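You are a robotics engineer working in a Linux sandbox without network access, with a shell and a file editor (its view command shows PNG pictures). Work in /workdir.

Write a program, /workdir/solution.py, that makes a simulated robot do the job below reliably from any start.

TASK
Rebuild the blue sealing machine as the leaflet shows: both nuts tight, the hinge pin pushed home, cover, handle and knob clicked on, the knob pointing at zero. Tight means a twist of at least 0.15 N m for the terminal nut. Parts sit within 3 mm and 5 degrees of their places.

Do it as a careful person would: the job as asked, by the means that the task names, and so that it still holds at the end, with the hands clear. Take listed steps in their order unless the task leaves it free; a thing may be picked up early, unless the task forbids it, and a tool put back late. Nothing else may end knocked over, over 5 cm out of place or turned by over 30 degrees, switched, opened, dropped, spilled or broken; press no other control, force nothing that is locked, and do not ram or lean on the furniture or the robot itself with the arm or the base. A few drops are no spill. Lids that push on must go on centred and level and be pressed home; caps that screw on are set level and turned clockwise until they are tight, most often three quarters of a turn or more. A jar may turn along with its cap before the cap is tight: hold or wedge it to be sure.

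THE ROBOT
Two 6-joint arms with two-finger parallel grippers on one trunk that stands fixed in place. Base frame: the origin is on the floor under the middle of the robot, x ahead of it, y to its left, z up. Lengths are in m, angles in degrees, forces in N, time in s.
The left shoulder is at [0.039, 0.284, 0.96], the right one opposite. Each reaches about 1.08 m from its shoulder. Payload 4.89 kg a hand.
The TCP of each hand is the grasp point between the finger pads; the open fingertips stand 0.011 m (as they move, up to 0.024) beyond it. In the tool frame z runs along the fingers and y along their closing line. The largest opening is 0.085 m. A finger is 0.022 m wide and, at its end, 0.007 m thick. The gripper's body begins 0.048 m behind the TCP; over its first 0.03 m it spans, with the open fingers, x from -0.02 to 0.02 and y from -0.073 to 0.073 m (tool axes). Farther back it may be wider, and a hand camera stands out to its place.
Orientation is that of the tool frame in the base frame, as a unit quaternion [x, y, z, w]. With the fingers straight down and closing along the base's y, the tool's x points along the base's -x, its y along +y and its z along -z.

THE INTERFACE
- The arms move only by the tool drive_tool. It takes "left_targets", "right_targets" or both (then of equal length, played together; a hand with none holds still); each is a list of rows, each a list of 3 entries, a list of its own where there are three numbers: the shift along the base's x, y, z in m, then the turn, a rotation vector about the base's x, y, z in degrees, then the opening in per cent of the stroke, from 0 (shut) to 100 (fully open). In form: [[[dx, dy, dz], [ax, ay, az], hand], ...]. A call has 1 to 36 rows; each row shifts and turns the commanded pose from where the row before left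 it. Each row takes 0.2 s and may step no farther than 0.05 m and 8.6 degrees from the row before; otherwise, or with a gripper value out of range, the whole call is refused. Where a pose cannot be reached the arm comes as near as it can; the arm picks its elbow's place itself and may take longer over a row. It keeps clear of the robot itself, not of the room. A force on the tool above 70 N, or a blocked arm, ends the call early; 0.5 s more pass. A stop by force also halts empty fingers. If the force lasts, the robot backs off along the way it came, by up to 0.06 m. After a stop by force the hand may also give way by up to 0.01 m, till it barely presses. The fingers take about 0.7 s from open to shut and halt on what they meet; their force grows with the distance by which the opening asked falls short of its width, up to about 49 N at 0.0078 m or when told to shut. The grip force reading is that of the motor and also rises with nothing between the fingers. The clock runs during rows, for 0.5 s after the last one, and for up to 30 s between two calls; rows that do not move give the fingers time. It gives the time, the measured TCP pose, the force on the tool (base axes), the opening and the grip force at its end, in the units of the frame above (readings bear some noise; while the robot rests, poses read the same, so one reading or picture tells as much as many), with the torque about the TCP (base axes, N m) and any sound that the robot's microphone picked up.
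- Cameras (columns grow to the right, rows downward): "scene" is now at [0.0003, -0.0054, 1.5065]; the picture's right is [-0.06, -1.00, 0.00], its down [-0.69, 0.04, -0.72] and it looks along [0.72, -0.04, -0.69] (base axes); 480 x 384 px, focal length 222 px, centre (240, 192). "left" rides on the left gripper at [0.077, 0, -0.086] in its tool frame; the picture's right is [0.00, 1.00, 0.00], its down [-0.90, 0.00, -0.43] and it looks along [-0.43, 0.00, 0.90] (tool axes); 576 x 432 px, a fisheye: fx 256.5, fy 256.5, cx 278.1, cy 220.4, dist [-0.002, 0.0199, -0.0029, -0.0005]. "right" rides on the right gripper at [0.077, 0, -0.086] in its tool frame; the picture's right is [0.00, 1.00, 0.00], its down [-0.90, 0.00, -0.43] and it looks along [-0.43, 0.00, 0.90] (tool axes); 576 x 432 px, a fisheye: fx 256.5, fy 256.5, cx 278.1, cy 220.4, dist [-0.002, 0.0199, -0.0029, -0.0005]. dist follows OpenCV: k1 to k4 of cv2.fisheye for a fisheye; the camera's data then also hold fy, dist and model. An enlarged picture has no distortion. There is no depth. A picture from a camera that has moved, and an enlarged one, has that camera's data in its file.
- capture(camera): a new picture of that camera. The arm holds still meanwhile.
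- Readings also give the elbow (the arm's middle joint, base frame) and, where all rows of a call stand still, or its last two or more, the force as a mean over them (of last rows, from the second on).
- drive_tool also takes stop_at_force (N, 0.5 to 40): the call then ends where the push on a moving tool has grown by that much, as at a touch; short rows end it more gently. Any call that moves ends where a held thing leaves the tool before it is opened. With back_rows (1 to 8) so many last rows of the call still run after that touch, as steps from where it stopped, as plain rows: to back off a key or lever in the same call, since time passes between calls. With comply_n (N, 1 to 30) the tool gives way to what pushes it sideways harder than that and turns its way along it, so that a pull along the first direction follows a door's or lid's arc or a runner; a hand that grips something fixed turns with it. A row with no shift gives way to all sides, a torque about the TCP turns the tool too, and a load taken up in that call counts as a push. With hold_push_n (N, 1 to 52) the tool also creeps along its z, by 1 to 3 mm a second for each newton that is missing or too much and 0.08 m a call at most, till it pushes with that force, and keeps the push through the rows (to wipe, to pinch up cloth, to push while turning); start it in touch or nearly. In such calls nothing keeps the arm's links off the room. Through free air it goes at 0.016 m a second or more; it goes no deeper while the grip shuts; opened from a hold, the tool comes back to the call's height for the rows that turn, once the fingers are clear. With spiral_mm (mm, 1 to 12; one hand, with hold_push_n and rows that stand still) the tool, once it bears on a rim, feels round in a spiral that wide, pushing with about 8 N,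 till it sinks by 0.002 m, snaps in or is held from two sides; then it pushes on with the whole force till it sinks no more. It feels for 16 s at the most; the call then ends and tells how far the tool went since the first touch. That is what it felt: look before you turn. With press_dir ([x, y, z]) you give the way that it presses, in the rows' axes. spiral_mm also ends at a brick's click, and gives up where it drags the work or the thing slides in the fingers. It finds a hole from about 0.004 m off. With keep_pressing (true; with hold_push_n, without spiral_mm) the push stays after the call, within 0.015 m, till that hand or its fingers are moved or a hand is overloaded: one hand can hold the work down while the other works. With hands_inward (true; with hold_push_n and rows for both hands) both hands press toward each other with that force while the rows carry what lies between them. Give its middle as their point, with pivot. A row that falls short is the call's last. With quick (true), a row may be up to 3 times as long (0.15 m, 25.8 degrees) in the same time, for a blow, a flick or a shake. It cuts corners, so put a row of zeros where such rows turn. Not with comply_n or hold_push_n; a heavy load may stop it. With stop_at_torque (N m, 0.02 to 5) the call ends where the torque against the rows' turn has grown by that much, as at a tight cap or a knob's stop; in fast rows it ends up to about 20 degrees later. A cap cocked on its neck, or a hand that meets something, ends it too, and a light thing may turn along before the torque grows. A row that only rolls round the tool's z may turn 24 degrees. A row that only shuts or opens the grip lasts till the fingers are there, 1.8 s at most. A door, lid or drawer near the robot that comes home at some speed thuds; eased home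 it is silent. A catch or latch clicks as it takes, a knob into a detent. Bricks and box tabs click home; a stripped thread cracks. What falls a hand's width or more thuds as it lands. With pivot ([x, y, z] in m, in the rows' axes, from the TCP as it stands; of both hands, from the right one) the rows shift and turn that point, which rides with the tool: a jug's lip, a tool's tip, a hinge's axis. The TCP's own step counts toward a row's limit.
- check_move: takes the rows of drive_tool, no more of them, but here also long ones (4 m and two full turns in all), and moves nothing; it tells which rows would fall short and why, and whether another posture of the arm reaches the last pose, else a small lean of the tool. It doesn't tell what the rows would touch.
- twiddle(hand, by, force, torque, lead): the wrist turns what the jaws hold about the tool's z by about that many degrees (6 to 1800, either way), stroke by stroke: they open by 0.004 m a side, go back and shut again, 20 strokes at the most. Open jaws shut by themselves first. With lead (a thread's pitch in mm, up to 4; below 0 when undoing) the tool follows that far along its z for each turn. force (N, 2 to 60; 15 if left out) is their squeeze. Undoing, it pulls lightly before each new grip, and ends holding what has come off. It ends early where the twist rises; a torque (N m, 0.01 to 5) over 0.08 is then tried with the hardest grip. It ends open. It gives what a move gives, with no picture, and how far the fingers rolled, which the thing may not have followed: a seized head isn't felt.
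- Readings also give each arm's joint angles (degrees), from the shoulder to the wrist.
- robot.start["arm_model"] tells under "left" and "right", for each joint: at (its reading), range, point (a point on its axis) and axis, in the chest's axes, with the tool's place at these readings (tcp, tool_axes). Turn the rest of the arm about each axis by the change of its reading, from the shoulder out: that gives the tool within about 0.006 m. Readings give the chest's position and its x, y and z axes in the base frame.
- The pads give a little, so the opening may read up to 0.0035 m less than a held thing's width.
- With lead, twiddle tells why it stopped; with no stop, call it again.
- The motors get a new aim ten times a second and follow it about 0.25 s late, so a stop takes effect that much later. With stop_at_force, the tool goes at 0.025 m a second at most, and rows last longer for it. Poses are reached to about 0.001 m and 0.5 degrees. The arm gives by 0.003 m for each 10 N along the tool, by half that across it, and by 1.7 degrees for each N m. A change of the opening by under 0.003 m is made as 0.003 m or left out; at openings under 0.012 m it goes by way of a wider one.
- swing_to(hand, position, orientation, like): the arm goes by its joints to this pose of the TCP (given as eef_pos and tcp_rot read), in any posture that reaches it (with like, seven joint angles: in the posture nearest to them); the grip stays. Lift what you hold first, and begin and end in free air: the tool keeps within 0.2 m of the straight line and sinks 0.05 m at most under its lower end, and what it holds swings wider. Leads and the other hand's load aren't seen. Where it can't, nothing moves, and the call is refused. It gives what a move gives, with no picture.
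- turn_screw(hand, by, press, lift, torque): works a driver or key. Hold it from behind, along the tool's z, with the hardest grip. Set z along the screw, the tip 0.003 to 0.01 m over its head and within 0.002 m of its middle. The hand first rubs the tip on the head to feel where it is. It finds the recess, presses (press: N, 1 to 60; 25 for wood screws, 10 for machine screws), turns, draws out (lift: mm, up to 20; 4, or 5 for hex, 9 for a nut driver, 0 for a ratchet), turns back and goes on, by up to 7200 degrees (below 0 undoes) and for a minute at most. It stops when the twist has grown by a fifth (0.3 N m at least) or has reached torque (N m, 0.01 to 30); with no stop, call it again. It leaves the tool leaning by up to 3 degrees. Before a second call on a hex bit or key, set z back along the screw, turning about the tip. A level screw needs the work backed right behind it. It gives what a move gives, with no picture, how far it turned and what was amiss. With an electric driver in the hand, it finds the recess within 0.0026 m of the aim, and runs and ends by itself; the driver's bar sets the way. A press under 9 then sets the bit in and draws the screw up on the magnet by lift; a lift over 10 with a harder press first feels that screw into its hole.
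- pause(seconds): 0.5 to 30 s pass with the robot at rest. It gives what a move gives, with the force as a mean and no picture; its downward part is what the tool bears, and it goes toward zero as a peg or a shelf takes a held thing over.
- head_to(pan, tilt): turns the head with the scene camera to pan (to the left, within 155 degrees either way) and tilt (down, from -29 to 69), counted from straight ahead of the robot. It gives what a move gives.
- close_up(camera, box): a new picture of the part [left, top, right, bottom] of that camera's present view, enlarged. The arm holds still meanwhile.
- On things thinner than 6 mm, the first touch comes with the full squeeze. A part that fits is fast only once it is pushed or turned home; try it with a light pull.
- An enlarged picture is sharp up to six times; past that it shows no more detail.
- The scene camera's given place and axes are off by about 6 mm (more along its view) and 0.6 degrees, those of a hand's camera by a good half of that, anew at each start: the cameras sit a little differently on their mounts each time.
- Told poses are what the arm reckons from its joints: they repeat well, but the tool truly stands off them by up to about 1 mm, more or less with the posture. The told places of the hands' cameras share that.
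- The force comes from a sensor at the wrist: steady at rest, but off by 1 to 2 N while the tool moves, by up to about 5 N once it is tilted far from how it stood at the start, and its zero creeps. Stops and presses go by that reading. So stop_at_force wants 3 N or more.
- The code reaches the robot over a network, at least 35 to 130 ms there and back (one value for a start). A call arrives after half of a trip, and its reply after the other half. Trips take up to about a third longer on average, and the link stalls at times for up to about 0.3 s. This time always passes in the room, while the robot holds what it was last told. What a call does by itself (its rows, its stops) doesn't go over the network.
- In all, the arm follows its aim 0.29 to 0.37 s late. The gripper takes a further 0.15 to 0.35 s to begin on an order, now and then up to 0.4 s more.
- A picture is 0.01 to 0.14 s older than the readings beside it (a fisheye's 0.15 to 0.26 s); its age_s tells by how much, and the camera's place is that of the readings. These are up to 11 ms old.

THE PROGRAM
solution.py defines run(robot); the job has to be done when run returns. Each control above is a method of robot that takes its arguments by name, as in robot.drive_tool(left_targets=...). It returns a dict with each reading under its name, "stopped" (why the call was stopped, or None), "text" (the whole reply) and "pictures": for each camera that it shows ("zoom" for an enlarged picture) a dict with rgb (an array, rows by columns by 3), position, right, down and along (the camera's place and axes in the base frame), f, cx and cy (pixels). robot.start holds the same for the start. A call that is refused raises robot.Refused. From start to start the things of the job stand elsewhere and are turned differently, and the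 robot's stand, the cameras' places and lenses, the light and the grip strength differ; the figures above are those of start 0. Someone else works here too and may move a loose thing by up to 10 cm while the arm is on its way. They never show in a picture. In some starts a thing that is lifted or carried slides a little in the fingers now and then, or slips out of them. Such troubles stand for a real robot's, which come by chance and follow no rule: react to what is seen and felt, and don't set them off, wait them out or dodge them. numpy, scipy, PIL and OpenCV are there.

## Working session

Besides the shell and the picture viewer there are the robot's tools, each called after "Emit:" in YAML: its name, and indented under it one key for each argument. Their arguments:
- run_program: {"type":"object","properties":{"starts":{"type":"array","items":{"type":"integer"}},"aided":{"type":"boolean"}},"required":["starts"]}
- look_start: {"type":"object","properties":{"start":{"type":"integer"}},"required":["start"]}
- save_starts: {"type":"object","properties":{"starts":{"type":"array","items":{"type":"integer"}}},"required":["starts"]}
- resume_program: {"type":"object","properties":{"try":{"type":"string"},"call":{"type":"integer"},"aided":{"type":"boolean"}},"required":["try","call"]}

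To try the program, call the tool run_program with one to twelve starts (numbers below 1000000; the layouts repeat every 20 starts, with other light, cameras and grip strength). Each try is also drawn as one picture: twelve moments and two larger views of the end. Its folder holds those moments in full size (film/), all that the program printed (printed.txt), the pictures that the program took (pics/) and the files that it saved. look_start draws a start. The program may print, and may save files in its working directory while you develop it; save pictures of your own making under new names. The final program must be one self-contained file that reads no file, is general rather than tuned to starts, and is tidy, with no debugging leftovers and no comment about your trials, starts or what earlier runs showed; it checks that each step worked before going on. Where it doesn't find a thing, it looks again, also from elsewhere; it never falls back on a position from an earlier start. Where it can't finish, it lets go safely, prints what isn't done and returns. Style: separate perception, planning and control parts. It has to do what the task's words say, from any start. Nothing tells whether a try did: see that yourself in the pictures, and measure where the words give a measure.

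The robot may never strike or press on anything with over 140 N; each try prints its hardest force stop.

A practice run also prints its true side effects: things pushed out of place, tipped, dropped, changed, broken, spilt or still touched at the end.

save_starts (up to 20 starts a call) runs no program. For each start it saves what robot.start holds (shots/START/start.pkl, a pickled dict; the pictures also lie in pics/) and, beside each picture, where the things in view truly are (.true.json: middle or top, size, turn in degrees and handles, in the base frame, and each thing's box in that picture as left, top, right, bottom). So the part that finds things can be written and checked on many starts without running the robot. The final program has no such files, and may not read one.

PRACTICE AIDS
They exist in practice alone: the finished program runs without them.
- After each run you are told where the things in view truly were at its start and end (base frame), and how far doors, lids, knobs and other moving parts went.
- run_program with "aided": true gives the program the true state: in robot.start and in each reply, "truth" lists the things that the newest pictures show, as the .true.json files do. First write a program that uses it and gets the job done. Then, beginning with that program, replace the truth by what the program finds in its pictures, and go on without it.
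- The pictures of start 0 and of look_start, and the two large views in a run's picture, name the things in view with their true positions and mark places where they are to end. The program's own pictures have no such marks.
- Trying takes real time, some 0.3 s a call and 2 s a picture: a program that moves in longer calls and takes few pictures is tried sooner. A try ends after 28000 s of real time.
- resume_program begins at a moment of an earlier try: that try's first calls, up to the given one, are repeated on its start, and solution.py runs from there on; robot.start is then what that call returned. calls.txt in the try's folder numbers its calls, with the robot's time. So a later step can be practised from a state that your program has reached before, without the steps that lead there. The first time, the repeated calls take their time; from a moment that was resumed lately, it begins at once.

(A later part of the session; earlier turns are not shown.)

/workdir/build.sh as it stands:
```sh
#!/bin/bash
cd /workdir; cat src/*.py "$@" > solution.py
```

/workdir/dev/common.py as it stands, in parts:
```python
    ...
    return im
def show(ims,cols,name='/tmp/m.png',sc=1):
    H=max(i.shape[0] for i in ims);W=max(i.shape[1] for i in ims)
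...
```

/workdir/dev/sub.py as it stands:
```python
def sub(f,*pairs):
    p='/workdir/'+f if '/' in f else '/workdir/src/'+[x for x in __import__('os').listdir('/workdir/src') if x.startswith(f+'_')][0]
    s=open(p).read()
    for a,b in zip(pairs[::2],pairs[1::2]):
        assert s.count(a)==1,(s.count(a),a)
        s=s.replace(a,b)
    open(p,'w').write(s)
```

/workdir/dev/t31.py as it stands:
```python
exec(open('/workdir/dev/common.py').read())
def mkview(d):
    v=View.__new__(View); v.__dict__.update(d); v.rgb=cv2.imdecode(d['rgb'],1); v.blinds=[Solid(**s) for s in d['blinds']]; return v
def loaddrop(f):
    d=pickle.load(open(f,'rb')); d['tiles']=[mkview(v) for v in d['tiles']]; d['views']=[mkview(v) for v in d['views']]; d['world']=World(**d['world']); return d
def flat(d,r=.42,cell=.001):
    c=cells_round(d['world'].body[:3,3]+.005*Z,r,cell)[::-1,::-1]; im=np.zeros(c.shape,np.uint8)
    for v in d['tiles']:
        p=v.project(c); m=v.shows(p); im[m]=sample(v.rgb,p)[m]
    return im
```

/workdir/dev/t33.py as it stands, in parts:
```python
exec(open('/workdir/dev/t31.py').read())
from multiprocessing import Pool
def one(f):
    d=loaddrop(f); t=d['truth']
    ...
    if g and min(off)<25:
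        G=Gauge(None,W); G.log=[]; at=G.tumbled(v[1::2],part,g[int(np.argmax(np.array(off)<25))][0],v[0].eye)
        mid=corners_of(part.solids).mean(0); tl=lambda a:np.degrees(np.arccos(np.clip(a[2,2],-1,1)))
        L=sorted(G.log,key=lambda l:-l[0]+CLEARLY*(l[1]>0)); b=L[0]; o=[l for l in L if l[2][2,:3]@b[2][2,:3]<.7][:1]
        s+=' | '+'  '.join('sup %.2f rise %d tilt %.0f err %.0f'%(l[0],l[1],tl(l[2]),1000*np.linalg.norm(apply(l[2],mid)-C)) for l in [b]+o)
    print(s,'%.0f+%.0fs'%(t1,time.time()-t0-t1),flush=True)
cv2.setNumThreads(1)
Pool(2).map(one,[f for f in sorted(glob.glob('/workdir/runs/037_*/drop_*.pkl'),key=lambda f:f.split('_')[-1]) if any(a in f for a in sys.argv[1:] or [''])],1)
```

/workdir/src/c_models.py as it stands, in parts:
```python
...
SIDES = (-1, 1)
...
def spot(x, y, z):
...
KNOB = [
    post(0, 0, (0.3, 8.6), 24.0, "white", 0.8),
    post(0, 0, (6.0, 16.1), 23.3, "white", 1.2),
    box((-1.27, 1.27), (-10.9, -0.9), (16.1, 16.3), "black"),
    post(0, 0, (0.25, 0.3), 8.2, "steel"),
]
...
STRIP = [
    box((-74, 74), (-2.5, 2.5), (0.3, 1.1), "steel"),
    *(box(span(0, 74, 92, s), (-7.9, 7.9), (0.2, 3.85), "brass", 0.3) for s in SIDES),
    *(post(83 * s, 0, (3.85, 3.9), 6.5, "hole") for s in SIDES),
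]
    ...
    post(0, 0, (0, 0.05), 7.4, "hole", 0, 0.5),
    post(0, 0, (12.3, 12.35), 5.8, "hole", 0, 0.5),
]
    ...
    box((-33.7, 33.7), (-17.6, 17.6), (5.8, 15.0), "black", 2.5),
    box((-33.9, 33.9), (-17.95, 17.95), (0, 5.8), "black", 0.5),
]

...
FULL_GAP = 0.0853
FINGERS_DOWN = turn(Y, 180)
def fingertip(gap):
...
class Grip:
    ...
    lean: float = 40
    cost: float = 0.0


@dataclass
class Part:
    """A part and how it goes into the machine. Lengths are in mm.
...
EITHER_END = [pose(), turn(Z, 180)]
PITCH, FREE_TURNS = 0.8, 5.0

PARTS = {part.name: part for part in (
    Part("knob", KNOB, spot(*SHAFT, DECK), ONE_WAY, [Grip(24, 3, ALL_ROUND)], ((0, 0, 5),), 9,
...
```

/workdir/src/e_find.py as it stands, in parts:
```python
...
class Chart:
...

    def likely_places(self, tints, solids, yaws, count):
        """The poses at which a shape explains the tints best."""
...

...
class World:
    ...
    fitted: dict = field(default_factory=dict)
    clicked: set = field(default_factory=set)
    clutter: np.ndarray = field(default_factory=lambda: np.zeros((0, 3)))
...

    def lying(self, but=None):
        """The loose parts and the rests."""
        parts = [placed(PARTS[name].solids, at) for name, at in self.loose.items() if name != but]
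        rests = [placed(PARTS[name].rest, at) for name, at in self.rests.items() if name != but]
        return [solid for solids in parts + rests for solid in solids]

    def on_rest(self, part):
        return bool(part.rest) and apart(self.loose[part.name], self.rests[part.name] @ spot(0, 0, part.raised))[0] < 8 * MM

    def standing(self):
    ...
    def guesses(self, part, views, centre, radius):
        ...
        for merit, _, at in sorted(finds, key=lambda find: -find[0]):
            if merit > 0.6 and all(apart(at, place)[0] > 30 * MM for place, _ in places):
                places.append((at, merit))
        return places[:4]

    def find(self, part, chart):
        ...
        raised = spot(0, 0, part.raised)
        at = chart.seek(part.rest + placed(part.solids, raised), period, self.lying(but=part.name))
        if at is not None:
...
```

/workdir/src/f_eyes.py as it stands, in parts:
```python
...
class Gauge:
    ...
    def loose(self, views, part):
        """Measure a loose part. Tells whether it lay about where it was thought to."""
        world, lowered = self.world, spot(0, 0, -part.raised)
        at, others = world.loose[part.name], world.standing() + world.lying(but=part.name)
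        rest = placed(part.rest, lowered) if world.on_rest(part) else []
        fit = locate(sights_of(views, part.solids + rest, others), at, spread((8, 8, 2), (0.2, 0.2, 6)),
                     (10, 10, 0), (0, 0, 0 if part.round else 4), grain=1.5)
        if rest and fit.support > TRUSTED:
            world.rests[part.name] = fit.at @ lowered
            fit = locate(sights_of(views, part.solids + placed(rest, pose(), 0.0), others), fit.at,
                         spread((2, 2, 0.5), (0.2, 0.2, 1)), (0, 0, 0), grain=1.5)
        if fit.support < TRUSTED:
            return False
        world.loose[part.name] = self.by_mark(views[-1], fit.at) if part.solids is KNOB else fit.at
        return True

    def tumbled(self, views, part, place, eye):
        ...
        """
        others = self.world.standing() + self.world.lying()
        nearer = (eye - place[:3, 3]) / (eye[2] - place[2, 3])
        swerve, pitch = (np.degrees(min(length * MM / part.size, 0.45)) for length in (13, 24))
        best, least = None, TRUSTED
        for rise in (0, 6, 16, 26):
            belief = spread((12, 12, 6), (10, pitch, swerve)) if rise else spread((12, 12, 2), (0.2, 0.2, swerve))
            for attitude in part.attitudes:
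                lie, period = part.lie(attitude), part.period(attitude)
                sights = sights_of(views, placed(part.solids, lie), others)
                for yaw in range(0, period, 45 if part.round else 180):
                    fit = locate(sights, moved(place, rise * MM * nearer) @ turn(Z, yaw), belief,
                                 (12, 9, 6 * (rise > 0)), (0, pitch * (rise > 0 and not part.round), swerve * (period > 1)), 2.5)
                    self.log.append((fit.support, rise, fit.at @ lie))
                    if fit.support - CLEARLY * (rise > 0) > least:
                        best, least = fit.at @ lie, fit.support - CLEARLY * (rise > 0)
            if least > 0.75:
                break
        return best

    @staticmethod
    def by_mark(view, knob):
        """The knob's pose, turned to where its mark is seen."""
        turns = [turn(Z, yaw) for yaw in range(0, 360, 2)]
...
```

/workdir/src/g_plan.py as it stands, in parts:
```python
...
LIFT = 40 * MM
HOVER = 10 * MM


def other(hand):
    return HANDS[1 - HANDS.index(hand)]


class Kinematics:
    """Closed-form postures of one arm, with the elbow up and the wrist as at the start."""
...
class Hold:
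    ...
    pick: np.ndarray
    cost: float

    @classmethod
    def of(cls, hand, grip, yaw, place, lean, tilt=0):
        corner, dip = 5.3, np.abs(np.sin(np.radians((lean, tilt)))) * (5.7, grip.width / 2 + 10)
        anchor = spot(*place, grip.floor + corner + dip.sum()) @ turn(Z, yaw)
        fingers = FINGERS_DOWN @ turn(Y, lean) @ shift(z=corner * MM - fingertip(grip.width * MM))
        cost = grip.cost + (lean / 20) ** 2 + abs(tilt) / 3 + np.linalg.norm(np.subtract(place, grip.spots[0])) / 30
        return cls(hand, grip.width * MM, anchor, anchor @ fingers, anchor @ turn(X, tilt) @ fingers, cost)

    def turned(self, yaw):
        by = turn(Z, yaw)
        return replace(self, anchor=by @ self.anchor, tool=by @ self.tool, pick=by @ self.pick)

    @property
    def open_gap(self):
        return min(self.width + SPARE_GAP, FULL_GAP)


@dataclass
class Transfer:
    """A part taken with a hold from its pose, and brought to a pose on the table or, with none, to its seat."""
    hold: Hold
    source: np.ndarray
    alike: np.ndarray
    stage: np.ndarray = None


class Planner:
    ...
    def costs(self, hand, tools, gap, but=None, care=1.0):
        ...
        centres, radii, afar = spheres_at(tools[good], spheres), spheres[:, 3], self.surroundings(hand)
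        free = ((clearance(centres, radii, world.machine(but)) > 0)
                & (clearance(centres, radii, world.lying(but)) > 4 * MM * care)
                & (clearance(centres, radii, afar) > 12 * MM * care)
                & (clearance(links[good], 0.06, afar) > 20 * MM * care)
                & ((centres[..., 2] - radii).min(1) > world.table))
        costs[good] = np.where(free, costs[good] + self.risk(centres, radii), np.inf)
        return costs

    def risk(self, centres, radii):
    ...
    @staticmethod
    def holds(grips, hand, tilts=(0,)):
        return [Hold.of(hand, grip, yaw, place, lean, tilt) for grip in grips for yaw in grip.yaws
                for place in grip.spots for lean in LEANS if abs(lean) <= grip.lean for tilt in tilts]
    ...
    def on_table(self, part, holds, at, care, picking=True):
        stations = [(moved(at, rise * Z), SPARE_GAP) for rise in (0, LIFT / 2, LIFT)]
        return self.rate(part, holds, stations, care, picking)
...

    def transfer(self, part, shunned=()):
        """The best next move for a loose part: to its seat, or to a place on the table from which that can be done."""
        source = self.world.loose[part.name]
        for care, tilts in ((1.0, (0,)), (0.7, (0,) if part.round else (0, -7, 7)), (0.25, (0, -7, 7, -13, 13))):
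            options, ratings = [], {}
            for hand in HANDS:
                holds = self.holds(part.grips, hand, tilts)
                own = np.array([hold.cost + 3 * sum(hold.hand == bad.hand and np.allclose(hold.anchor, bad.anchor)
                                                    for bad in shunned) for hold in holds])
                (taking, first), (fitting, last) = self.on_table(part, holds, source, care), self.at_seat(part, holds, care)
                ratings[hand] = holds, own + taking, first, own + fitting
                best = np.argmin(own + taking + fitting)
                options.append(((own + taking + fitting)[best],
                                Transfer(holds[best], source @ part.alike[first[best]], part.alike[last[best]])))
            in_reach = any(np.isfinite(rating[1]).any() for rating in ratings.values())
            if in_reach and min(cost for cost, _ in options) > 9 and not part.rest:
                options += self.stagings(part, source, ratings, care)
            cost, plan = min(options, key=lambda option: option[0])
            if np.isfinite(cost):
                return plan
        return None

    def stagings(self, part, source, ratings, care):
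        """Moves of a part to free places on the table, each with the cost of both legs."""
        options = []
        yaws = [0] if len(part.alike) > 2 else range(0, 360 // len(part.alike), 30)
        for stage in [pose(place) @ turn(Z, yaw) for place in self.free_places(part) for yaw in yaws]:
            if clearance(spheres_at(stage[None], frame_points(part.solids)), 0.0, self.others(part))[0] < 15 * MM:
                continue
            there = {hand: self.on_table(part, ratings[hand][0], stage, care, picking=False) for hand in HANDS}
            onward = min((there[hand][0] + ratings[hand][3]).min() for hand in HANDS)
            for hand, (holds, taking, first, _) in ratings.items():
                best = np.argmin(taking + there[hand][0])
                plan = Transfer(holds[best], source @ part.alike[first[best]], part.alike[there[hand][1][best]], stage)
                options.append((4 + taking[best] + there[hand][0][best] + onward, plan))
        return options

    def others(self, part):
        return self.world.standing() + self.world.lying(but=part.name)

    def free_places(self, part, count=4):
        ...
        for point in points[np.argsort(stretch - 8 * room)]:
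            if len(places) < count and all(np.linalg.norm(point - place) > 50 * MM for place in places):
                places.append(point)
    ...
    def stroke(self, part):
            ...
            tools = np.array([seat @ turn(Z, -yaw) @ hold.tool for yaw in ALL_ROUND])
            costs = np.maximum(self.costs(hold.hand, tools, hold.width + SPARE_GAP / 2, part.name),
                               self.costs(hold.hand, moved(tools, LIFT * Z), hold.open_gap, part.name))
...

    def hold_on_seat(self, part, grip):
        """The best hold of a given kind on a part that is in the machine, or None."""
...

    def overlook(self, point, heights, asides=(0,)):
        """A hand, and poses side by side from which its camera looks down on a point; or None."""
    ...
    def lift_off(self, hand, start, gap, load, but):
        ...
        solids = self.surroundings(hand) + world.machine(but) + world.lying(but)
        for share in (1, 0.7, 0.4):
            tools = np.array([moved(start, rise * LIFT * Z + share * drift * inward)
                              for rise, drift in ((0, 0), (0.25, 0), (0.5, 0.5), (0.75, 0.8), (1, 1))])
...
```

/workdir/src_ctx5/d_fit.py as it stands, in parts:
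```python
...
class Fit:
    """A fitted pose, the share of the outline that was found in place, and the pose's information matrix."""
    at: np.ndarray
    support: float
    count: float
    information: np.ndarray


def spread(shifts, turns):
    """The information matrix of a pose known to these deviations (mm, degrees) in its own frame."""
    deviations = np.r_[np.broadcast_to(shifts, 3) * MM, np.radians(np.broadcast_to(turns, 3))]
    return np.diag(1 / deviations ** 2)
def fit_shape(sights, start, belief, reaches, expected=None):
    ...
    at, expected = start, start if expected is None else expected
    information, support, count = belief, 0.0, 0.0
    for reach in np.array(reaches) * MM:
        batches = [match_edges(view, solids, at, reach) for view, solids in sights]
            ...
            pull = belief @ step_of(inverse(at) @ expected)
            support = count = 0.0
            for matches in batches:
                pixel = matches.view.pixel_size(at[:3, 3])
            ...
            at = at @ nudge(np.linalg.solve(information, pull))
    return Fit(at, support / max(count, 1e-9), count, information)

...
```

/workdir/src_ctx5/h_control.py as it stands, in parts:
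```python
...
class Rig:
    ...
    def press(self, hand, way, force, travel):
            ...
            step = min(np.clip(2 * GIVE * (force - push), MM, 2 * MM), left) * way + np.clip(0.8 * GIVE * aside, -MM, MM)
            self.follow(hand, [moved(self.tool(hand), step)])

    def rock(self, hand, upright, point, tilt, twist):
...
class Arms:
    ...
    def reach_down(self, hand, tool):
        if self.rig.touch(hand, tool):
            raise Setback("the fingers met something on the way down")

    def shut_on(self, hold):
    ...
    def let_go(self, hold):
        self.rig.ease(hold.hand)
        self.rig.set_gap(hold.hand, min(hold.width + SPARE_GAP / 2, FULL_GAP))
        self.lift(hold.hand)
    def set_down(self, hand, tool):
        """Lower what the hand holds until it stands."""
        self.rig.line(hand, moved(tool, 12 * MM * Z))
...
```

```bash
cd /workdir; cat > dev/t34.py <<'EOF'
exec(open('/workdir/dev/t31.py').read())
ims=[]
for f in sorted(glob.glob('/workdir/runs/037_*/drop_*.pkl')):
    if not ('nut' in f or 'handle' in f): continue
    d=loaddrop(f)
    if not d['views']: continue
    t=d['truth']; C=np.array(t['centre']); r=.02 if 'nut' in f else .045
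    for v in d['views'][1::2]:
        p=v.project(C); h=int(r/v.pixel_size(C)); im=cv2.getRectSubPix(v.rgb,(2*h,2*h),tuple(p)); im=cv2.resize(im,(160,160),interpolation=cv2.INTER_AREA)
        im=(255*(im/255.)**.6).astype(np.uint8)
        cv2.putText(im,f.split('start')[1].split('/')[0]+' %d'%t['tilt'],(2,12),0,.45,(255,0,0)); ims.append(im)
while len(ims)%8: ims.append(0*ims[0])
cv2.imwrite('/tmp/m.png',np.vstack([np.hstack(ims[i:i+8]) for i in range(0,len(ims),8)])[...,::-1])
EOF
python dev/t34.py
```

```text
(no output)
```

View /tmp/m.png

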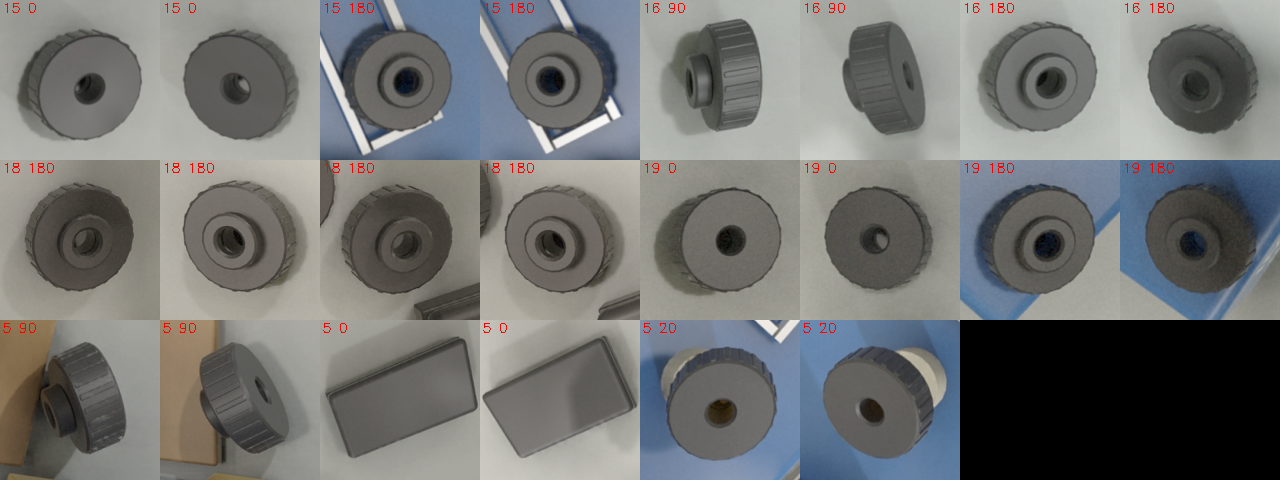

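```bash
cd /workdir; export OMP_NUM_THREADS=1 OPENBLAS_NUM_THREADS=1; python - <<'EOF'
exec(open('/workdir/dev/sub.py').read())
sub('d','''    count: float
    information: np.ndarray
''','''    count: float

    @property
    def evidence(self):
        """How much more edge the shape explains than chance would."""
        return self.count * (self.support - 0.35)
''','''"""A fitted pose, the share of the outline that was found in place, and the pose's information matrix."""''','''"""A fitted pose, the share of the outline that was found in place, and the number of the outline's points."""''',
'''    information, support, count = belief, 0.0, 0.0
''','''    support = count = 0.0
''',', count, information)',', count)')
sub('f','''        best, least = None, TRUSTED
''','''        best, most = None, 0.0
''','''                    self.log.append((fit.support, rise, fit.at @ lie))
                    if fit.support - CLEARLY * (rise > 0) > least:
                        best, least = fit.at @ lie, fit.support - CLEARLY * (rise > 0)
            if least > 0.75:
                break
        return best
''','''                    self.log.append((fit, rise, fit.at @ lie))
                    evidence = fit.evidence - CLEARLY * fit.count * (rise > 0)
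                    if fit.support > TRUSTED and evidence > most:
                        best, most = replace(fit, at=fit.at @ lie), evidence
            if best and best.support > 0.8:
                break
        return best and best.at
''')
s=open('dev/t33.py').read()
s=s.replace("def one(f):","""def half(v):
    v=copy.copy(v); v.rgb=cv2.resize(v.rgb,None,fx=.5,fy=.5,interpolation=cv2.INTER_AREA); v.focal/=2; v.centre=v.centre/2; v.size=np.array(v.rgb.shape[1::-1]); v._tones={}; return v
def one(f):""")
s=s.replace("G.tumbled(v[1::2],","G.tumbled([half(x) if part.round else x for x in v[1::2]],")
s=s.replace("-l[0]+CLEARLY*(l[1]>0)","-l[0].evidence+CLEARLY*l[0].count*(l[1]>0)").replace("'sup %.2f rise","'sup %.2f ev %.0f rise").replace("%(l[0],l[1],","%(l[0].support,l[0].evidence,l[1],")
open('dev/t33.py','w').write(s)
EOF
grep -n "information" src/*.py | head; ./build.sh; time python dev/t33.py nut knob handle
```

```text
src/d_fit.py:138:    """The information matrix of a pose known to these deviations (mm, degrees) in its own frame."""
src/d_fit.py:154:            information = belief.copy()
src/d_fit.py:165:                information += slopes.T @ (slopes * weights[:, None])
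src/d_fit.py:167:            at = at @ nudge(np.linalg.solve(information, pull))
16 knob 180 | 1.59@1 0.81@117 0.77@64 | sup 0.64 ev 40 rise 0 tilt 180 err 2  sup 0.54 ev 22 rise 0 tilt 0 err 2 9+10s
5 handle 0 | 1.48@1 0.84@124 0.66@149 | sup 0.73 ev 88 rise 0 tilt 180 err 3  sup 0.74 ev 75 rise 0 tilt 0 err 1 2+23s
19 knob 180 | 1.59@1 0.83@129 | sup 0.58 ev 30 rise 0 tilt 180 err 1  sup 0.47 ev 11 rise 0 tilt 0 err 2 4+9s
10 knob 0 | 1.31@0 | sup 0.40 ev 5 rise 0 tilt 0 err 2  sup 0.31 ev -3 rise 0 tilt 90 err 1 8+9s
9 knob 101 | 1.45@1 0.67@80 | sup 0.59 ev 23 rise 0 tilt 90 err 3  sup 0.35 ev -0 rise 0 tilt 0 err 4 4+9s
17 knob 180 | 1.46@0 0.82@123 0.66@110 | sup 0.60 ev 36 rise 0 tilt 180 err 0  sup 0.55 ev 22 rise 0 tilt 0 err 1 4+9s
18 knob 180 | 1.36@1 | sup 0.63 ev 41 rise 0 tilt 180 err 1  sup 0.60 ev 28 rise 0 tilt 0 err 1 4+9s
5 knob 90 |  6+0s
15 knob 90 | 1.72@1 | sup 0.80 ev 35 rise 0 tilt 90 err 0  sup 0.31 ev -4 rise 0 tilt 0 err 6 4+9s
16 first_nut 90 | 1.49@2 0.81@144 | sup 0.68 ev 45 rise 0 tilt 90 err 1  sup 0.34 ev -1 rise 0 tilt 0 err 7 4+10s
16 second_nut 180 | 1.40@1 0.63@62 | sup 0.59 ev 40 rise 0 tilt 180 err 0  sup 0.59 ev 25 rise 0 tilt 0 err 3 4+10s
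19 first_nut 0 | 1.37@1 1.11@92 0.88@126 | sup 0.61 ev 28 rise 0 tilt 0 err 1  sup 0.36 ev 1 rise 0 tilt 180 err 4 8+10s
19 second_nut 180 | 1.27@0 0.99@3 0.83@154 | sup 0.57 ev 23 rise 0 tilt 0 err 4  sup 0.47 ev 21 rise 0 tilt 180 err 1 5+11s
18 first_nut 180 | 1.62@0 | sup 0.67 ev 39 rise 6 tilt 4 err 3  sup 0.52 ev 32 rise 6 tilt 171 err 1 6+11s
18 second_nut 180 | 1.35@0 | sup 0.57 ev 27 rise 0 tilt 0 err 3  sup 0.46 ev 20 rise 0 tilt 180 err 3 6+11s
5 first_nut 90 | 1.12@2 0.66@89 0.61@132 | sup 0.63 ev 41 rise 0 tilt 90 err 1  sup 0.33 ev -2 rise 0 tilt 0 err 7 6+11s
5 second_nut 20 | 0.89@3 0.67@169 0.60@94 | sup 0.80 ev 47 rise 16 tilt 20 err 1  sup 0.44 ev 8 rise 16 tilt 80 err 8 4+7s
15 first_nut 0 | 1.47@1 0.62@98 | sup 0.65 ev 38 rise 0 tilt 0 err 1  sup 0.44 ev 18 rise 6 tilt 177 err 4 5+11s
15 second_nut 180 | 0.76@81 0.75@3 0.63@138 | sup 0.62 ev 47 rise 6 tilt 177 err 1  sup 0.53 ev 20 rise 0 tilt 0 err 3 9+10s
real	2m28.941s
user	4m42.675s
sys	0m7.264s
```

```bash
cd /workdir; export OMP_NUM_THREADS=1 OPENBLAS_NUM_THREADS=1; cat > dev/t35.py <<'EOF'
exec(open('/workdir/dev/t31.py').read())
def half(v):
    v=copy.copy(v); v.rgb=cv2.resize(v.rgb,None,fx=.5,fy=.5,interpolation=cv2.INTER_AREA); v.focal/=2; v.centre=v.centre/2; v.size=np.array(v.rgb.shape[1::-1]); v._tones={}; return v
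ims=[]
for f in ['037_start18/drop_second_nut','037_start19/drop_second_nut','037_start19/drop_first_nut','037_start10/drop_knob']:
    d=loaddrop('/workdir/runs/'+f+'.pkl'); t=d['truth']; W=d['world']; part=PARTS[d['name']]; C=np.array(t['centre']); vs=d['views'][1::2]
    so=placed(part.solids,part.lie(INVERTED if t['tilt']>90 else UPRIGHT))
    fit=max((locate([(half(v),so) for v in vs],pose(np.r_[C[:2],t['foot_top_z'][0]])@turn(Z,y),spread((12,12,3),(.2,.2,20)),(8,8,0),(0,0,0),2.5) for y in range(0,360,30 if 'knob' in f else 360)),key=lambda f:f.support); print(fit.support,fit.at[:3,3],W.table)
    for v in vs:
        im=(255*(v.rgb/255.)**.6).astype(np.uint8); e,px,n=seen_outline(v,so,fit.at,10)
        for p in px: cv2.circle(im,tuple(np.round(p*16).astype(int)),14,(255,0,0),-1,cv2.LINE_AA,4)
        p=v.project(C); h=int(.018/v.pixel_size(C)); ims.append(cv2.resize(cv2.getRectSubPix(im,(2*h,2*h),tuple(p)),(300,300),interpolation=cv2.INTER_AREA))
cv2.imwrite('/tmp/m.png',np.vstack([np.hstack(ims[i:i+4]) for i in range(0,len(ims),4)])[...,::-1])
EOF
python dev/t35.py
```

```text
0.5171165395033361 [0.794 0.247 0.733] 0.7300076808661585
0.5549999991079823 [0.824 0.046 0.779] 0.729859736592424
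0.5982433547596717 [0.902 0.097 0.73 ] 0.729859736592424
0.6719295085209406 [ 0.958 -0.239  0.728] 0.7289047081036825
```

View /tmp/m.png

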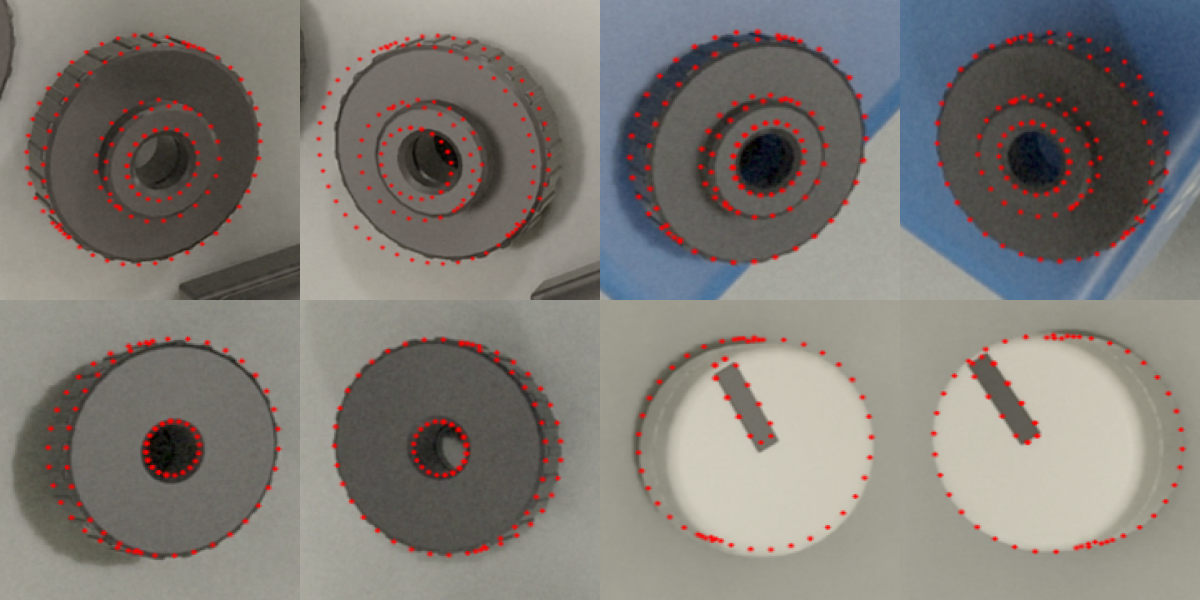

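```bash
cd /workdir; export OMP_NUM_THREADS=1 OPENBLAS_NUM_THREADS=1; python - <<'EOF'
import re
s=open('src/f_eyes.py').read()
a=s.index('        others = self.world.standing() + self.world.lying()\n        nearer'); b=s.index('    @staticmethod\n    def by_mark')
s=s[:a]+'''        others = self.world.standing() + self.world.lying()
        nearer = (eye - place[:3, 3]) / (eye[2] - place[2, 3])
        swerve, pitch = (np.degrees(min(length * MM / part.size, 0.45)) for length in (13, 24))
        best, most = None, 0.0
        for rise, attitude in itertools.product((0, 6, 16, 26), part.attitudes):
            lie, period = part.lie(attitude), part.period(attitude)
            sights = sights_of(views, placed(part.solids, lie), others)
            belief = spread((12, 12, 6), (10, pitch, swerve)) if rise else spread((12, 12, 1), (0.2, 0.2, swerve))
            ranges = (12, 9, 6 * (rise > 0)), (0, pitch * (rise > 0 and not part.round), swerve * (period > 1))
            at = max((locate(sights, moved(place, rise * MM * nearer) @ turn(Z, yaw), belief, *ranges, grain=2)
                      for yaw in range(0, period, 45 if part.round else 180)), key=lambda fit: fit.evidence).at
            singles = [locate([sight], at, spread((3, 3, 0.5), (0.2, 0.2, swerve)), (3, 3, 0),
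                              (0, 0, 20 * (part.round and period > 1)), grain=1.5) for sight in sights]
            count = sum(fit.count for fit in singles)
            fit = Fit(at @ lie, sum(fit.support * fit.count for fit in singles) / max(count, 1), count)
            self.log.append((fit, rise, fit.at))
            evidence = fit.evidence - CLEARLY * count * (rise > 0)
            if fit.support > TRUSTED and evidence > most:
                best, most = fit.at, evidence
        return best

'''+s[b:]
open('src/f_eyes.py','w').write(s)
exec(open('/workdir/dev/sub.py').read())
sub('c','''(0, 5.8), "black", 0.5),
''','''(0.05, 5.8), "black", 0.5),
    *(post(18 * s, 0, (0, 0.05), 7.4, "hole") for s in SIDES),
''','''post(0, 0, (12.3, 12.35), 5.8, "hole"''','''post(0, 0, (12.3, 12.35), 6.2, "hole"''')
EOF
./build.sh; time python dev/t33.py | cut -d'|' -f1,3 | sed 's/sup //g; s/rise /r/g; s/tilt /t/g; s/err /e/g'
```

```text
Still running in the background as job /tmp/bash_jobs.1000/4c3aa91ca3d6 (pid 3940).
```

```bash
cd /workdir; cat /tmp/bash_jobs.1000/4c3aa91ca3d6/stdout; cat /tmp/bash_jobs.1000/4c3aa91ca3d6/stderr; cat dev/sub.py; cat dev/t15.py; cat dev/t13.py
```

```text
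def sub(f,*pairs):
    p='/workdir/'+f if '/' in f else '/workdir/src/'+[x for x in __import__('os').listdir('/workdir/src') if x.startswith(f+'_')][0]
    s=open(p).read()
    for a,b in zip(pairs[::2],pairs[1::2]):
        assert s.count(a)==1,(s.count(a),a)
        s=s.replace(a,b)
    open(p,'w').write(s)
exec(open('/workdir/dev/common.py').read())
Ws=pickle.load(open('/workdir/dev/worlds.pkl','rb'))
def fk(S,h,q):
    m=S['arm_model'][h]; T=pose(np.array(m['tcp'])+S['chest position'],np.array(m['tool_axes']).T); q=np.insert(q,2,0)
    for k in range(6,-1,-1):
        p=np.array(m['point'][k])+S['chest position']; T=pose(p)@turn(m['axis'][k],q[k]-m['at'][k])@pose(-p)@T
    return T
if sys.argv[1]=='fk':
  S=Ws[0][1]; rng=np.random.default_rng(0)
  for h in HANDS:
    K=Kinematics(S,h); e=[]
    for k in range(200):
        T=pose(rng.uniform((.5,-.3,.74),(.95,.3,1)))@turn(Z,rng.uniform(0,360))@FINGERS_DOWN@turn(Y,rng.uniform(-45,45))
        q=K.solve(T[None])[0][0]
        if np.isfinite(q).all(): e.append(apart(fk(S,h,q),T))
    print(h,len(e),np.max(e,0))
  sys.exit()
for s in map(int,sys.argv[1:]):
    d,S=Ws[s]; W=World(**copy.deepcopy(d)); P=Planner(S,W); t0=time.time(); out='%d:'%s; at=dict(PARKED)
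    def go(h,goal,gap,load=(),but=None):
        global out
        o=other(h)
        if at[o] is not PARKED[o]:
            if P.route(o,at[o],PARKED[o],.04) is None: out+=' NOPARK'
            at[o]=PARKED[o]
        r=P.route(h,at[h],goal,gap,load,but)
        if r is None: out+=' NOROUTE'
        at[h]=goal
    desc=lambda H,T:'%s%d/%d/e%d'%(H.hand[0].upper(),round(np.degrees(np.arcsin(H.tool[:3,2]@H.anchor[:3,0]))),round(heading(H.anchor)),P.arms[H.hand].solve(T[None])[0][0,2])
    o=P.overlook(apply(W.body,[0,0,DECK*MM]),(.14,.18)); out+=' look '+(o[0] if o else 'NONE'); go(*o,FULL_GAP)
    for n,p in PARTS.items():
        out+=' | '+n[:4]
        for k in range(3):
            T=P.transfer(p)
            if T is None: out+=' NONE'; break
            H=T.hold; go(H.hand,moved(T.source@H.pick,LIFT*Z),H.open_gap)
            load=placed(p.solids,inverse(H.tool))
            if T.stage is not None:
                go(H.hand,moved(T.stage@T.alike@H.tool,LIFT*Z),H.width,load,n); W.loose[n]=T.stage; out+=' stage '+desc(H,T.source@H.tool); continue
            seat=W.seat(p)@T.alike
            go(H.hand,P.poised(p,p.depth*MM+HOVER)@T.alike@H.tool,H.width,load,n); out+=' '+desc(H,seat@H.tool)
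            at[H.hand]=moved(seat@H.tool,LIFT*Z)
            break
        del W.loose[n]; W.fitted[n]=inverse(W.body)@W.seat(p)
        if n=='pin':
            H=P.hold_on_seat(p,Grip(66,3.8,(0,180),((0,-7.5),))); out+=' pinch '+(desc(H,W.seat(p)@H.tool) if H else 'NONE')
        if p.clicks:
            H=P.hold_on_seat(p,Grip(0,16.5,ALL_ROUND[::3])); out+=' th '+(desc(H,W.seat(p)@H.tool) if H else 'NONE')
        if 'nut' in n:
            r=P.stroke(p)
            if r is None: out+=' NOSTROKE'
            else: out+=' s%d %s'%(r[1],desc(r[0],W.body@p.seat@r[0].tool)); go(r[0].hand,moved(W.body@p.seat@r[0].tool,LIFT*Z),.04)
    print(out,'t%.0f'%(time.time()-t0),flush=True)
import glob,pickle,json,sys,time
for f in ['a_geometry','b_solids','c_models','d_fit','e_find']: exec(compile(open('/workdir/src/%s.py'%f).read(),f,'exec'))
np.set_printoptions(suppress=True,precision=2,linewidth=200)
N={'knob':'knob','bar':'bar','cover':'cover','handle':'handle','arm':'pressing','first nut':'nut','second nut':'nut','strip':'heating','pin':'hinge pin'}
ims=[]; MM_=[]
def MERIT(f,m): MM_.append((m,f.support))
for s in map(int,sys.argv[1:]):
    L=pickle.load(open('/workdir/runs/008_start%d/log.pkl'%s,'rb')); t0=time.time()
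    full=View(L['full']); W=World()
    MM_.clear(); B=Chart([full],np.array([.75,0,.73]),.5,.007).seek(BODY,360,least=0.0); vs=[View(p) for p in L['scene']]
    bm=sorted(MM_)[::-1][:2]; B=fit_body(vs[:1],B)
    W.body=level(B.at); b=L['T']['sealing machine body']; off=W.body[:3,3]-[*b['centre'][:2],.73]
    W.leaflet=find_leaflet([full]+vs,W.body); t1=time.time()
    out='%d body %.2f %s %.0f'%(s,B.support,(off*1000).round(),wrap(heading(W.body)-b['yaw']))
    out+=' bm '+'/'.join('%.0f'%(m*10) for m,_ in bm); l=L['T'].get('leaflet')
    if l: out+=' leaf %s %.0f'%(((apply(W.leaflet,[0,.0965,0])-off-l['centre'])[:2]*1000).round(),wrap(heading(W.leaflet)-l['yaw']))
    C=Chart([v.behind(W.standing()) for v in vs],W.body[:3,3],.55)
    for n,p in sorted(PARTS.items(),key=lambda q:-np.ptp(corners_of(q[1].solids),axis=0).max()):
        MM_.clear(); ok=W.find(p,C); MM_.sort(reverse=True); q='/'.join('%.0f'%(m*10) for m,_ in MM_[:2])
        if ok:
            A=W.loose[n]; t=min((t for k,t in L['T'].items() if N[n] in k),key=lambda t:np.linalg.norm(A[:2,3]-t['centre'][:2]))
            out+=' | %s %.0f %.0f'%(n[:4],np.linalg.norm(A[:2,3]-off[:2]-t['centre'][:2])*1000,0 if 'nut' in n else wrap(2*(heading(A)-t['yaw']))/2 if len(p.alike)==2 else wrap(heading(A)-t['yaw']))+' '+q
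        else: out+=' | %s NONE '%n+q
    print(out,'t %.0f %.0f'%(t1-t0,time.time()-t1),flush=True)
    im=np.clip(128+100*np.dstack([C.tints[...,0]+C.tints[...,1],C.tints[...,0],C.tints[...,0]+C.tints[...,2]]),0,255).astype(np.uint8)
    for p in C.clutter(W.lying()): im[tuple(((p-C.cells[0,0])[:2]/C.cell).round().astype(int))]=(255,0,255)
    ims.append(im[::-1,::-1])
cv2.imwrite('/tmp/m%s.png'%sys.argv[1],np.hstack(ims)[...,::-1])
```

```bash
cd /workdir
python - <<'EOF'
exec(open('/workdir/dev/sub.py').read())
sub('c','''    cost: float = 0.0


@dataclass
class Part''','''    cost: float = 0.0


@dataclass
class Part''','''PITCH, FREE_TURNS = 0.8, 5.0
''','''PITCH, FREE_TURNS = 0.8, 5.0
BY_A_LUG = Grip(15.8, 1.5, (0, 180), along_x(-83, 83), lean=30)
''')
sub('e','''    def lying(self, but=None):
        """The loose parts and the rests."""
        parts = [placed(PARTS[name].solids, at) for name, at in self.loose.items() if name != but]
        rests = [placed(PARTS[name].rest, at) for name, at in self.rests.items() if name != but]
''','''    def lying(self, but=None, but_rest=None):
        """The loose parts and the rests."""
        parts = [placed(PARTS[name].solids, at) for name, at in self.loose.items() if name != but]
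        rests = [placed(PARTS[name].rest, at) for name, at in self.rests.items() if name != but_rest]
''','''        return bool(part.rest) and apart(self.loose[part.name], self.rests[part.name] @ spot(0, 0, part.raised))[0] < 8 * MM
''','''        if part.name not in self.rests:
            return False
        distance, angle = apart(self.loose[part.name], self.rests[part.name] @ spot(0, 0, part.raised))
        return distance < 5 * MM and angle < 3
''','''                places.append((at, merit))
''','''                places.append(at)
''','for place, _ in places)','for place in places)',
'period, self.lying(but=part.name))','period, self.lying(part.name, part.name))',
'    clicked: set','    fast: set')
sub('f','''        world, lowered = self.world, spot(0, 0, -part.raised)
        at, others = world.loose[part.name], world.standing() + world.lying(but=part.name)
        rest = placed(part.rest, lowered) if world.on_rest(part) else []
        fit = locate(sights_of(views, part.solids + rest, others), at, spread((8, 8, 2), (0.2, 0.2, 6)),
                     (10, 10, 0), (0, 0, 0 if part.round else 4), grain=1.5)
        if rest and fit.support > TRUSTED:
            world.rests[part.name] = fit.at @ lowered
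            fit = locate(sights_of(views, part.solids + placed(rest, pose(), 0.0), others), fit.at,
                         spread((2, 2, 0.5), (0.2, 0.2, 1)), (0, 0, 0), grain=1.5)
        if fit.support < TRUSTED:
            return False
        world.loose[part.name] = self.by_mark(views[-1], fit.at) if part.solids is KNOB else fit.at
        return True
''','''        world, at = self.world, self.world.loose[part.name]
        attitude, on_rest = part.attitude(at), world.on_rest(part)
        lie = part.lie(attitude)
        solids, lowered = placed(part.solids, lie), lie @ spot(0, 0, -part.raised)
        rest = placed(part.rest, lowered) if on_rest else []
        others = world.standing() + world.lying(part.name, part.name if on_rest else None)
        fit = locate(sights_of(views, solids + rest, others), at @ inverse(lie), spread((8, 8, 2), (0.2, 0.2, 6)),
                     (10, 10, 0), (0, 0, 4 * (part.period(attitude) > 1)), grain=1.5)
        if on_rest and fit.support > TRUSTED:
            world.rests[part.name] = fit.at @ lowered
            fit = locate(sights_of(views, solids + placed(rest, pose(), 0.0), others), fit.at,
                         spread((2, 2, 0.5), (0.2, 0.2, 1)), (0, 0, 0), grain=1.5)
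        if fit.support < TRUSTED:
            return False
        marked = part.solids is KNOB and attitude is UPRIGHT
        world.loose[part.name] = self.by_mark(views[-1], fit.at @ lie) if marked else fit.at @ lie
        return True
''')
sub('g','''HOVER = 10 * MM
''','''HOVER = 10 * MM
NARROWEST_RELEASE = 21 * MM
WIDEST_GRIP = 70 * MM

# Ever bolder ways to get at a part: the share of the usual clearance, the hand's tilts, and the fingers' spare gap.
BOLDNESS = ((1.0, (0,), SPARE_GAP), (0.7, (0, -7, 7), SPARE_GAP), (0.25, (0, -7, 7, -13, 13), SPARE_GAP),
            (-0.5, (0, -7, 7), SPARE_GAP / 2))
''','''    cost: float

    @classmethod
    def of(cls, hand, grip, yaw, place, lean, tilt=0):
        corner, dip = 5.3, np.abs(np.sin(np.radians((lean, tilt)))) * (5.7, grip.width / 2 + 10)
        anchor = spot(*place, grip.floor + corner + dip.sum()) @ turn(Z, yaw)
        fingers = FINGERS_DOWN @ turn(Y, lean) @ shift(z=corner * MM - fingertip(grip.width * MM))
        cost = grip.cost + (lean / 20) ** 2 + abs(tilt) / 3 + np.linalg.norm(np.subtract(place, grip.spots[0])) / 30
        return cls(hand, grip.width * MM, anchor, anchor @ fingers, anchor @ turn(X, tilt) @ fingers, cost)
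''','''    cost: float
    spare: float = SPARE_GAP

    @staticmethod
    def fingers(width, lean):
        """The tool's pose over an anchor, which lies between the middles of the pads' round corners."""
        return FINGERS_DOWN @ turn(Y, lean) @ shift(z=5.3 * MM - fingertip(width))

    @classmethod
    def of(cls, hand, grip, yaw, place, lean, tilt, spare):
        dip = np.abs(np.sin(np.radians((lean, tilt)))) * (5.7, grip.width / 2 + 10)
        anchor, fingers = spot(*place, grip.floor + 5.3 + dip.sum()) @ turn(Z, yaw), cls.fingers(grip.width * MM, lean)
        cost = grip.cost + (lean / 20) ** 2 + abs(tilt) / 3 + np.linalg.norm(np.subtract(place, grip.spots[0])) / 30
        return cls(hand, grip.width * MM, anchor, anchor @ fingers, anchor @ turn(X, tilt) @ fingers, cost, spare)

    @classmethod
    def for_turning(cls, part, before, after, spare):
        """The holds with which a part can be taken in one attitude, and left a quarter turn on in another."""
        up, next_up, corners = before[2, :3], after[2, :3], corners_of(part.solids)
        size, across = np.ptp(corners, axis=0), np.cross(up, next_up)
        width, holds = size @ np.abs(across), []
        middle = corners.mean(0) + sum(max(11.7 * MM - size @ np.abs(side) / 2, 0) * side for side in (up, next_up))
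        for hand, side, lean in itertools.product(HANDS, SIDES, (30, 38, 45, 52, 60)):
            anchor = pose(middle, np.c_[side * next_up, side * across, up])
            tool = anchor @ cls.fingers(width, side * lean)
            holds.append(cls(hand, width, anchor, tool, tool, 0.0, spare))
        return holds if MM < width < WIDEST_GRIP and size @ np.abs(next_up) < 0.13 else []
''','''        return min(self.width + SPARE_GAP, FULL_GAP)
''','''        return min(self.width + self.spare, FULL_GAP)

    @property
    def release_gap(self):
        return float(np.clip(self.width + SPARE_GAP / 2, NARROWEST_RELEASE, FULL_GAP))
''','''    """A part taken with a hold from its pose, and brought to a pose on the table or, with none, to its seat."""
''','''    """A part taken with a hold from its pose, and brought to a stage or, with none, to its seat.

    For a flat part, the fingertips have to feel for the ground first.
    """
''','''    stage: np.ndarray = None
''','''    stage: np.ndarray = None
    flat: bool = False
''','''        free = ((clearance(centres, radii, world.machine(but)) > 0)
                & (clearance(centres, radii, world.lying(but)) > 4 * MM * care)
                & (clearance(centres, radii, afar) > 12 * MM * care)
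                & (clearance(links[good], 0.06, afar) > 20 * MM * care)
                & ((centres[..., 2] - radii).min(1) > world.table))
        costs[good] = np.where(free, costs[good] + self.risk(centres, radii), np.inf)
        return costs
''','''        room = np.min([clearance(centres, radii, world.lying(but)) / (4 * MM), clearance(centres, radii, afar) / (12 * MM),
                       clearance(links[good], 0.06, afar) / (20 * MM)], axis=0)
        free = ((room > care) & (clearance(centres, radii, world.machine(but)) > 0)
                & ((centres[..., 2] - radii).min(1) > world.table))
        costs[good] = np.where(free, costs[good] + 5 * np.maximum(1 - room, 0) + self.risk(centres, radii), np.inf)
        return costs

    def landings(self, part, hold, poses, care=1.0):
        """How poor it is to come down with a hold on a part, for each of its poses."""
        tools = np.reshape(poses, (-1, 4, 4)) @ hold.tool
        return hold.cost + np.max([self.costs(hold.hand, moved(tools, rise * Z), hold.open_gap, part.name, care)
                                   for rise in (0, LIFT / 2, LIFT)], axis=0)
''','''    def holds(grips, hand, tilts=(0,)):
        return [Hold.of(hand, grip, yaw, place, lean, tilt) for''','''    def holds(grips, hand, tilts=(0,), spare=SPARE_GAP):
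        return [Hold.of(hand, grip, yaw, place, lean, tilt, spare) for''',
'''(moved(at, rise * Z), SPARE_GAP) for rise''','''(moved(at, rise * Z), holds[0].spare) for rise''')
s=open('src/g_plan.py').read()
a=s.index('    def transfer(self'); b=s.index('    def others(self')
s=s[:a]+'''    def transfer(self, part, shunned=()):
        """The best next move for a loose part, or None. Holds like the shunned ones are put last."""
        def stigma(hold):
            return 3 * sum(hold.hand == bad.hand and np.allclose(hold.anchor, bad.anchor) for bad in shunned)

        source = self.world.loose[part.name]
        source = moved(source, max(self.world.table - corners_of(placed(part.solids, source))[:, 2].min(), 0) * Z)
        for boldness in BOLDNESS:
            for options in [self.rightings] if part.wrongness(source) else [self.fittings, self.returns]:
                cost, plan = min(options(part, source, stigma, *boldness), key=lambda option: option[0], default=NOTHING)
                if np.isfinite(cost):
                    return plan
        return None

    def fittings(self, part, source, stigma, care, tilts, spare):
        """Moves of an upright part to its seat or, if those are poor, to a stage; each with its cost."""
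        options, ratings = [], {}
        for hand in HANDS:
            holds = self.holds(part.grips, hand, tilts, spare)
            own = np.array([hold.cost + stigma(hold) for hold in holds])
            (taking, first), (fitting, last) = self.on_table(part, holds, source, care), self.at_seat(part, holds, care)
            ratings[hand] = holds, own + taking, first, own + fitting
            best = np.argmin(own + taking + fitting)
            options.append(((own + taking + fitting)[best], Transfer(holds[best], part.alike[first[best]], part.alike[last[best]])))
        in_reach = any(np.isfinite(rating[1]).any() for rating in ratings.values())
        if in_reach and min(cost for cost, _ in options) > (99 if part.rest else 9):
            options += self.stagings(part, ratings, care)
        return options

    def stagings(self, part, ratings, care):
        """Moves of a part to stages, each with the cost of both legs."""
        for stage in self.stages(part, UPRIGHT, 360 // len(part.alike)):
            there = {hand: self.on_table(part, ratings[hand][0], stage, care, picking=False) for hand in HANDS}
            onward = min((there[hand][0] + ratings[hand][3]).min() for hand in HANDS)
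            for hand, (holds, taking, first, _) in ratings.items():
                best = np.argmin(taking + there[hand][0])
                plan = Transfer(holds[best], part.alike[first[best]], part.alike[there[hand][1][best]], stage)
                yield 4 + taking[best] + there[hand][0][best] + onward, plan

    def rightings(self, part, source, stigma, care, _, spare):
        """Moves that give a fallen part a quarter turn toward upright, each with its cost."""
        before = part.attitude(source)
        turns = np.array([turn(Z, yaw) for yaw in ALL_ROUND] if part.period(before) == 1 else ONE_WAY)
        for after in SIDES_UP:
            holds = Hold.for_turning(part, before, after, spare) if part.wrongness(after) < part.wrongness(before) else []
            stages = holds and self.stages(part, after)
            if stages:
                onward = np.min([5 + self.landings(part, hold, stages, care)
                                 for hold in Hold.for_turning(part, after, UPRIGHT, spare)] or [0], axis=0)
                for hold in holds:
                    taking, leaving = self.landings(part, hold, source @ turns, care), self.landings(part, hold, stages, care) + onward
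                    yield (stigma(hold) + taking.min() + leaving.min(),
                           Transfer(hold, turns[taking.argmin()], pose(), stages[leaving.argmin()]))

    def returns(self, part, source, stigma, care, _, spare):
        """Moves of the fallen strip back to its rest, each with its cost."""
        if part.solids is STRIP and part.name in self.world.rests:
            stage = self.world.rests[part.name] @ spot(0, 0, part.raised)
            for hold in (hold for hand in HANDS for hold in self.holds([BY_A_LUG], hand, spare=spare)):
                taking, *leaving = self.landings(part, hold, [source] + [stage @ alike for alike in part.alike], care)
                yield stigma(hold) + taking + min(leaving), Transfer(hold, pose(), part.alike[np.argmin(leaving)], stage, True)

    def stages(self, part, attitude, period=360):
        """Poses in which a part can be left on the table in an attitude."""
        poses = np.array([pose(place) @ turn(Z, yaw) @ part.lie(attitude)
                          for place in self.free_places(part) for yaw in range(0, period, 30)])
        return list(poses[clearance(spheres_at(poses, frame_points(part.solids)), 0.0, self.others(part)) > 15 * MM])

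'''+s[b:]
a=s.index('    def hold_on_seat(self'); b=s.index('    def overlook(self')
s=s[:a]+'''    def hold_on_seat(self, part, grips):
        """The best hold of given kinds on a part that is in the machine, or None."""
        options = [(self.landings(part, hold, self.world.seat(part))[0], hold)
                   for hand in HANDS for hold in self.holds(grips, hand)]
        return min([NOTHING] + options, key=lambda option: option[0])[1]

'''+s[b:]
open('src/g_plan.py','w').write(s)
sub('g','''    """A part taken with a hold from its pose, and brought to a stage or, with none, to its seat.

    For a flat part, the fingertips have to feel for the ground first.
    """
    hold: Hold
    source: np.ndarray
    alike: np.ndarray
''','''    """A part taken with a hold, and brought to a stage or, with none, to its seat.

    It counts as turned by first where it lies, and by alike where it is left. For a part that lies
    flat, the fingertips have to feel for the ground.
    """
    hold: Hold
    first: np.ndarray
    alike: np.ndarray
''','''WIDEST_GRIP = 70 * MM
''','''WIDEST_GRIP = 70 * MM
NOTHING = np.inf, None
''','''        for share in (1, 0.7, 0.4):
''','''        for share in () if but in world.rests else (1, 0.7, 0.4):
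''','self.costs(hold.hand, tools, hold.width + SPARE_GAP / 2, part.name)','self.costs(hold.hand, tools, hold.release_gap, part.name)')
sub('h','''        self.rig.set_gap(hold.hand, min(hold.width + SPARE_GAP / 2, FULL_GAP))''','''        self.rig.set_gap(hold.hand, hold.release_gap)''',
'''        if self.rig.touch(hand, tool):
            raise Setback("the fingers met something on the way down")
''','''        """Lower the open hand to a pose, or to just above the ground if that comes a little sooner."""
        if self.rig.touch(hand, tool):
            if apart(self.rig.tool(hand), tool)[0] > 3 * MM:
                raise Setback("the fingers met something on the way down")
            self.lift(hand, 2 * MM)

    def skim(self, hand, tool):
        """Lower the open hand until its fingertips all but touch the ground."""
        self.set_down(hand, tool)
        self.lift(hand, 1.3 * MM + GIVE * self.rig.force(hand)[2])
''','''        """Lower what the hand holds until it stands."""''','''        """Lower the hand toward a pose, until it or what it holds stands on something."""''',
'''            self.follow(hand, [moved(self.tool(hand), step)])
''','''            if self.play(hand, [moved(self.tool(hand), step)]):
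                break
''')
EOF
cat /tmp/bash_jobs.1000/4c3aa91ca3d6/stdout
```

```text
(no output)
```

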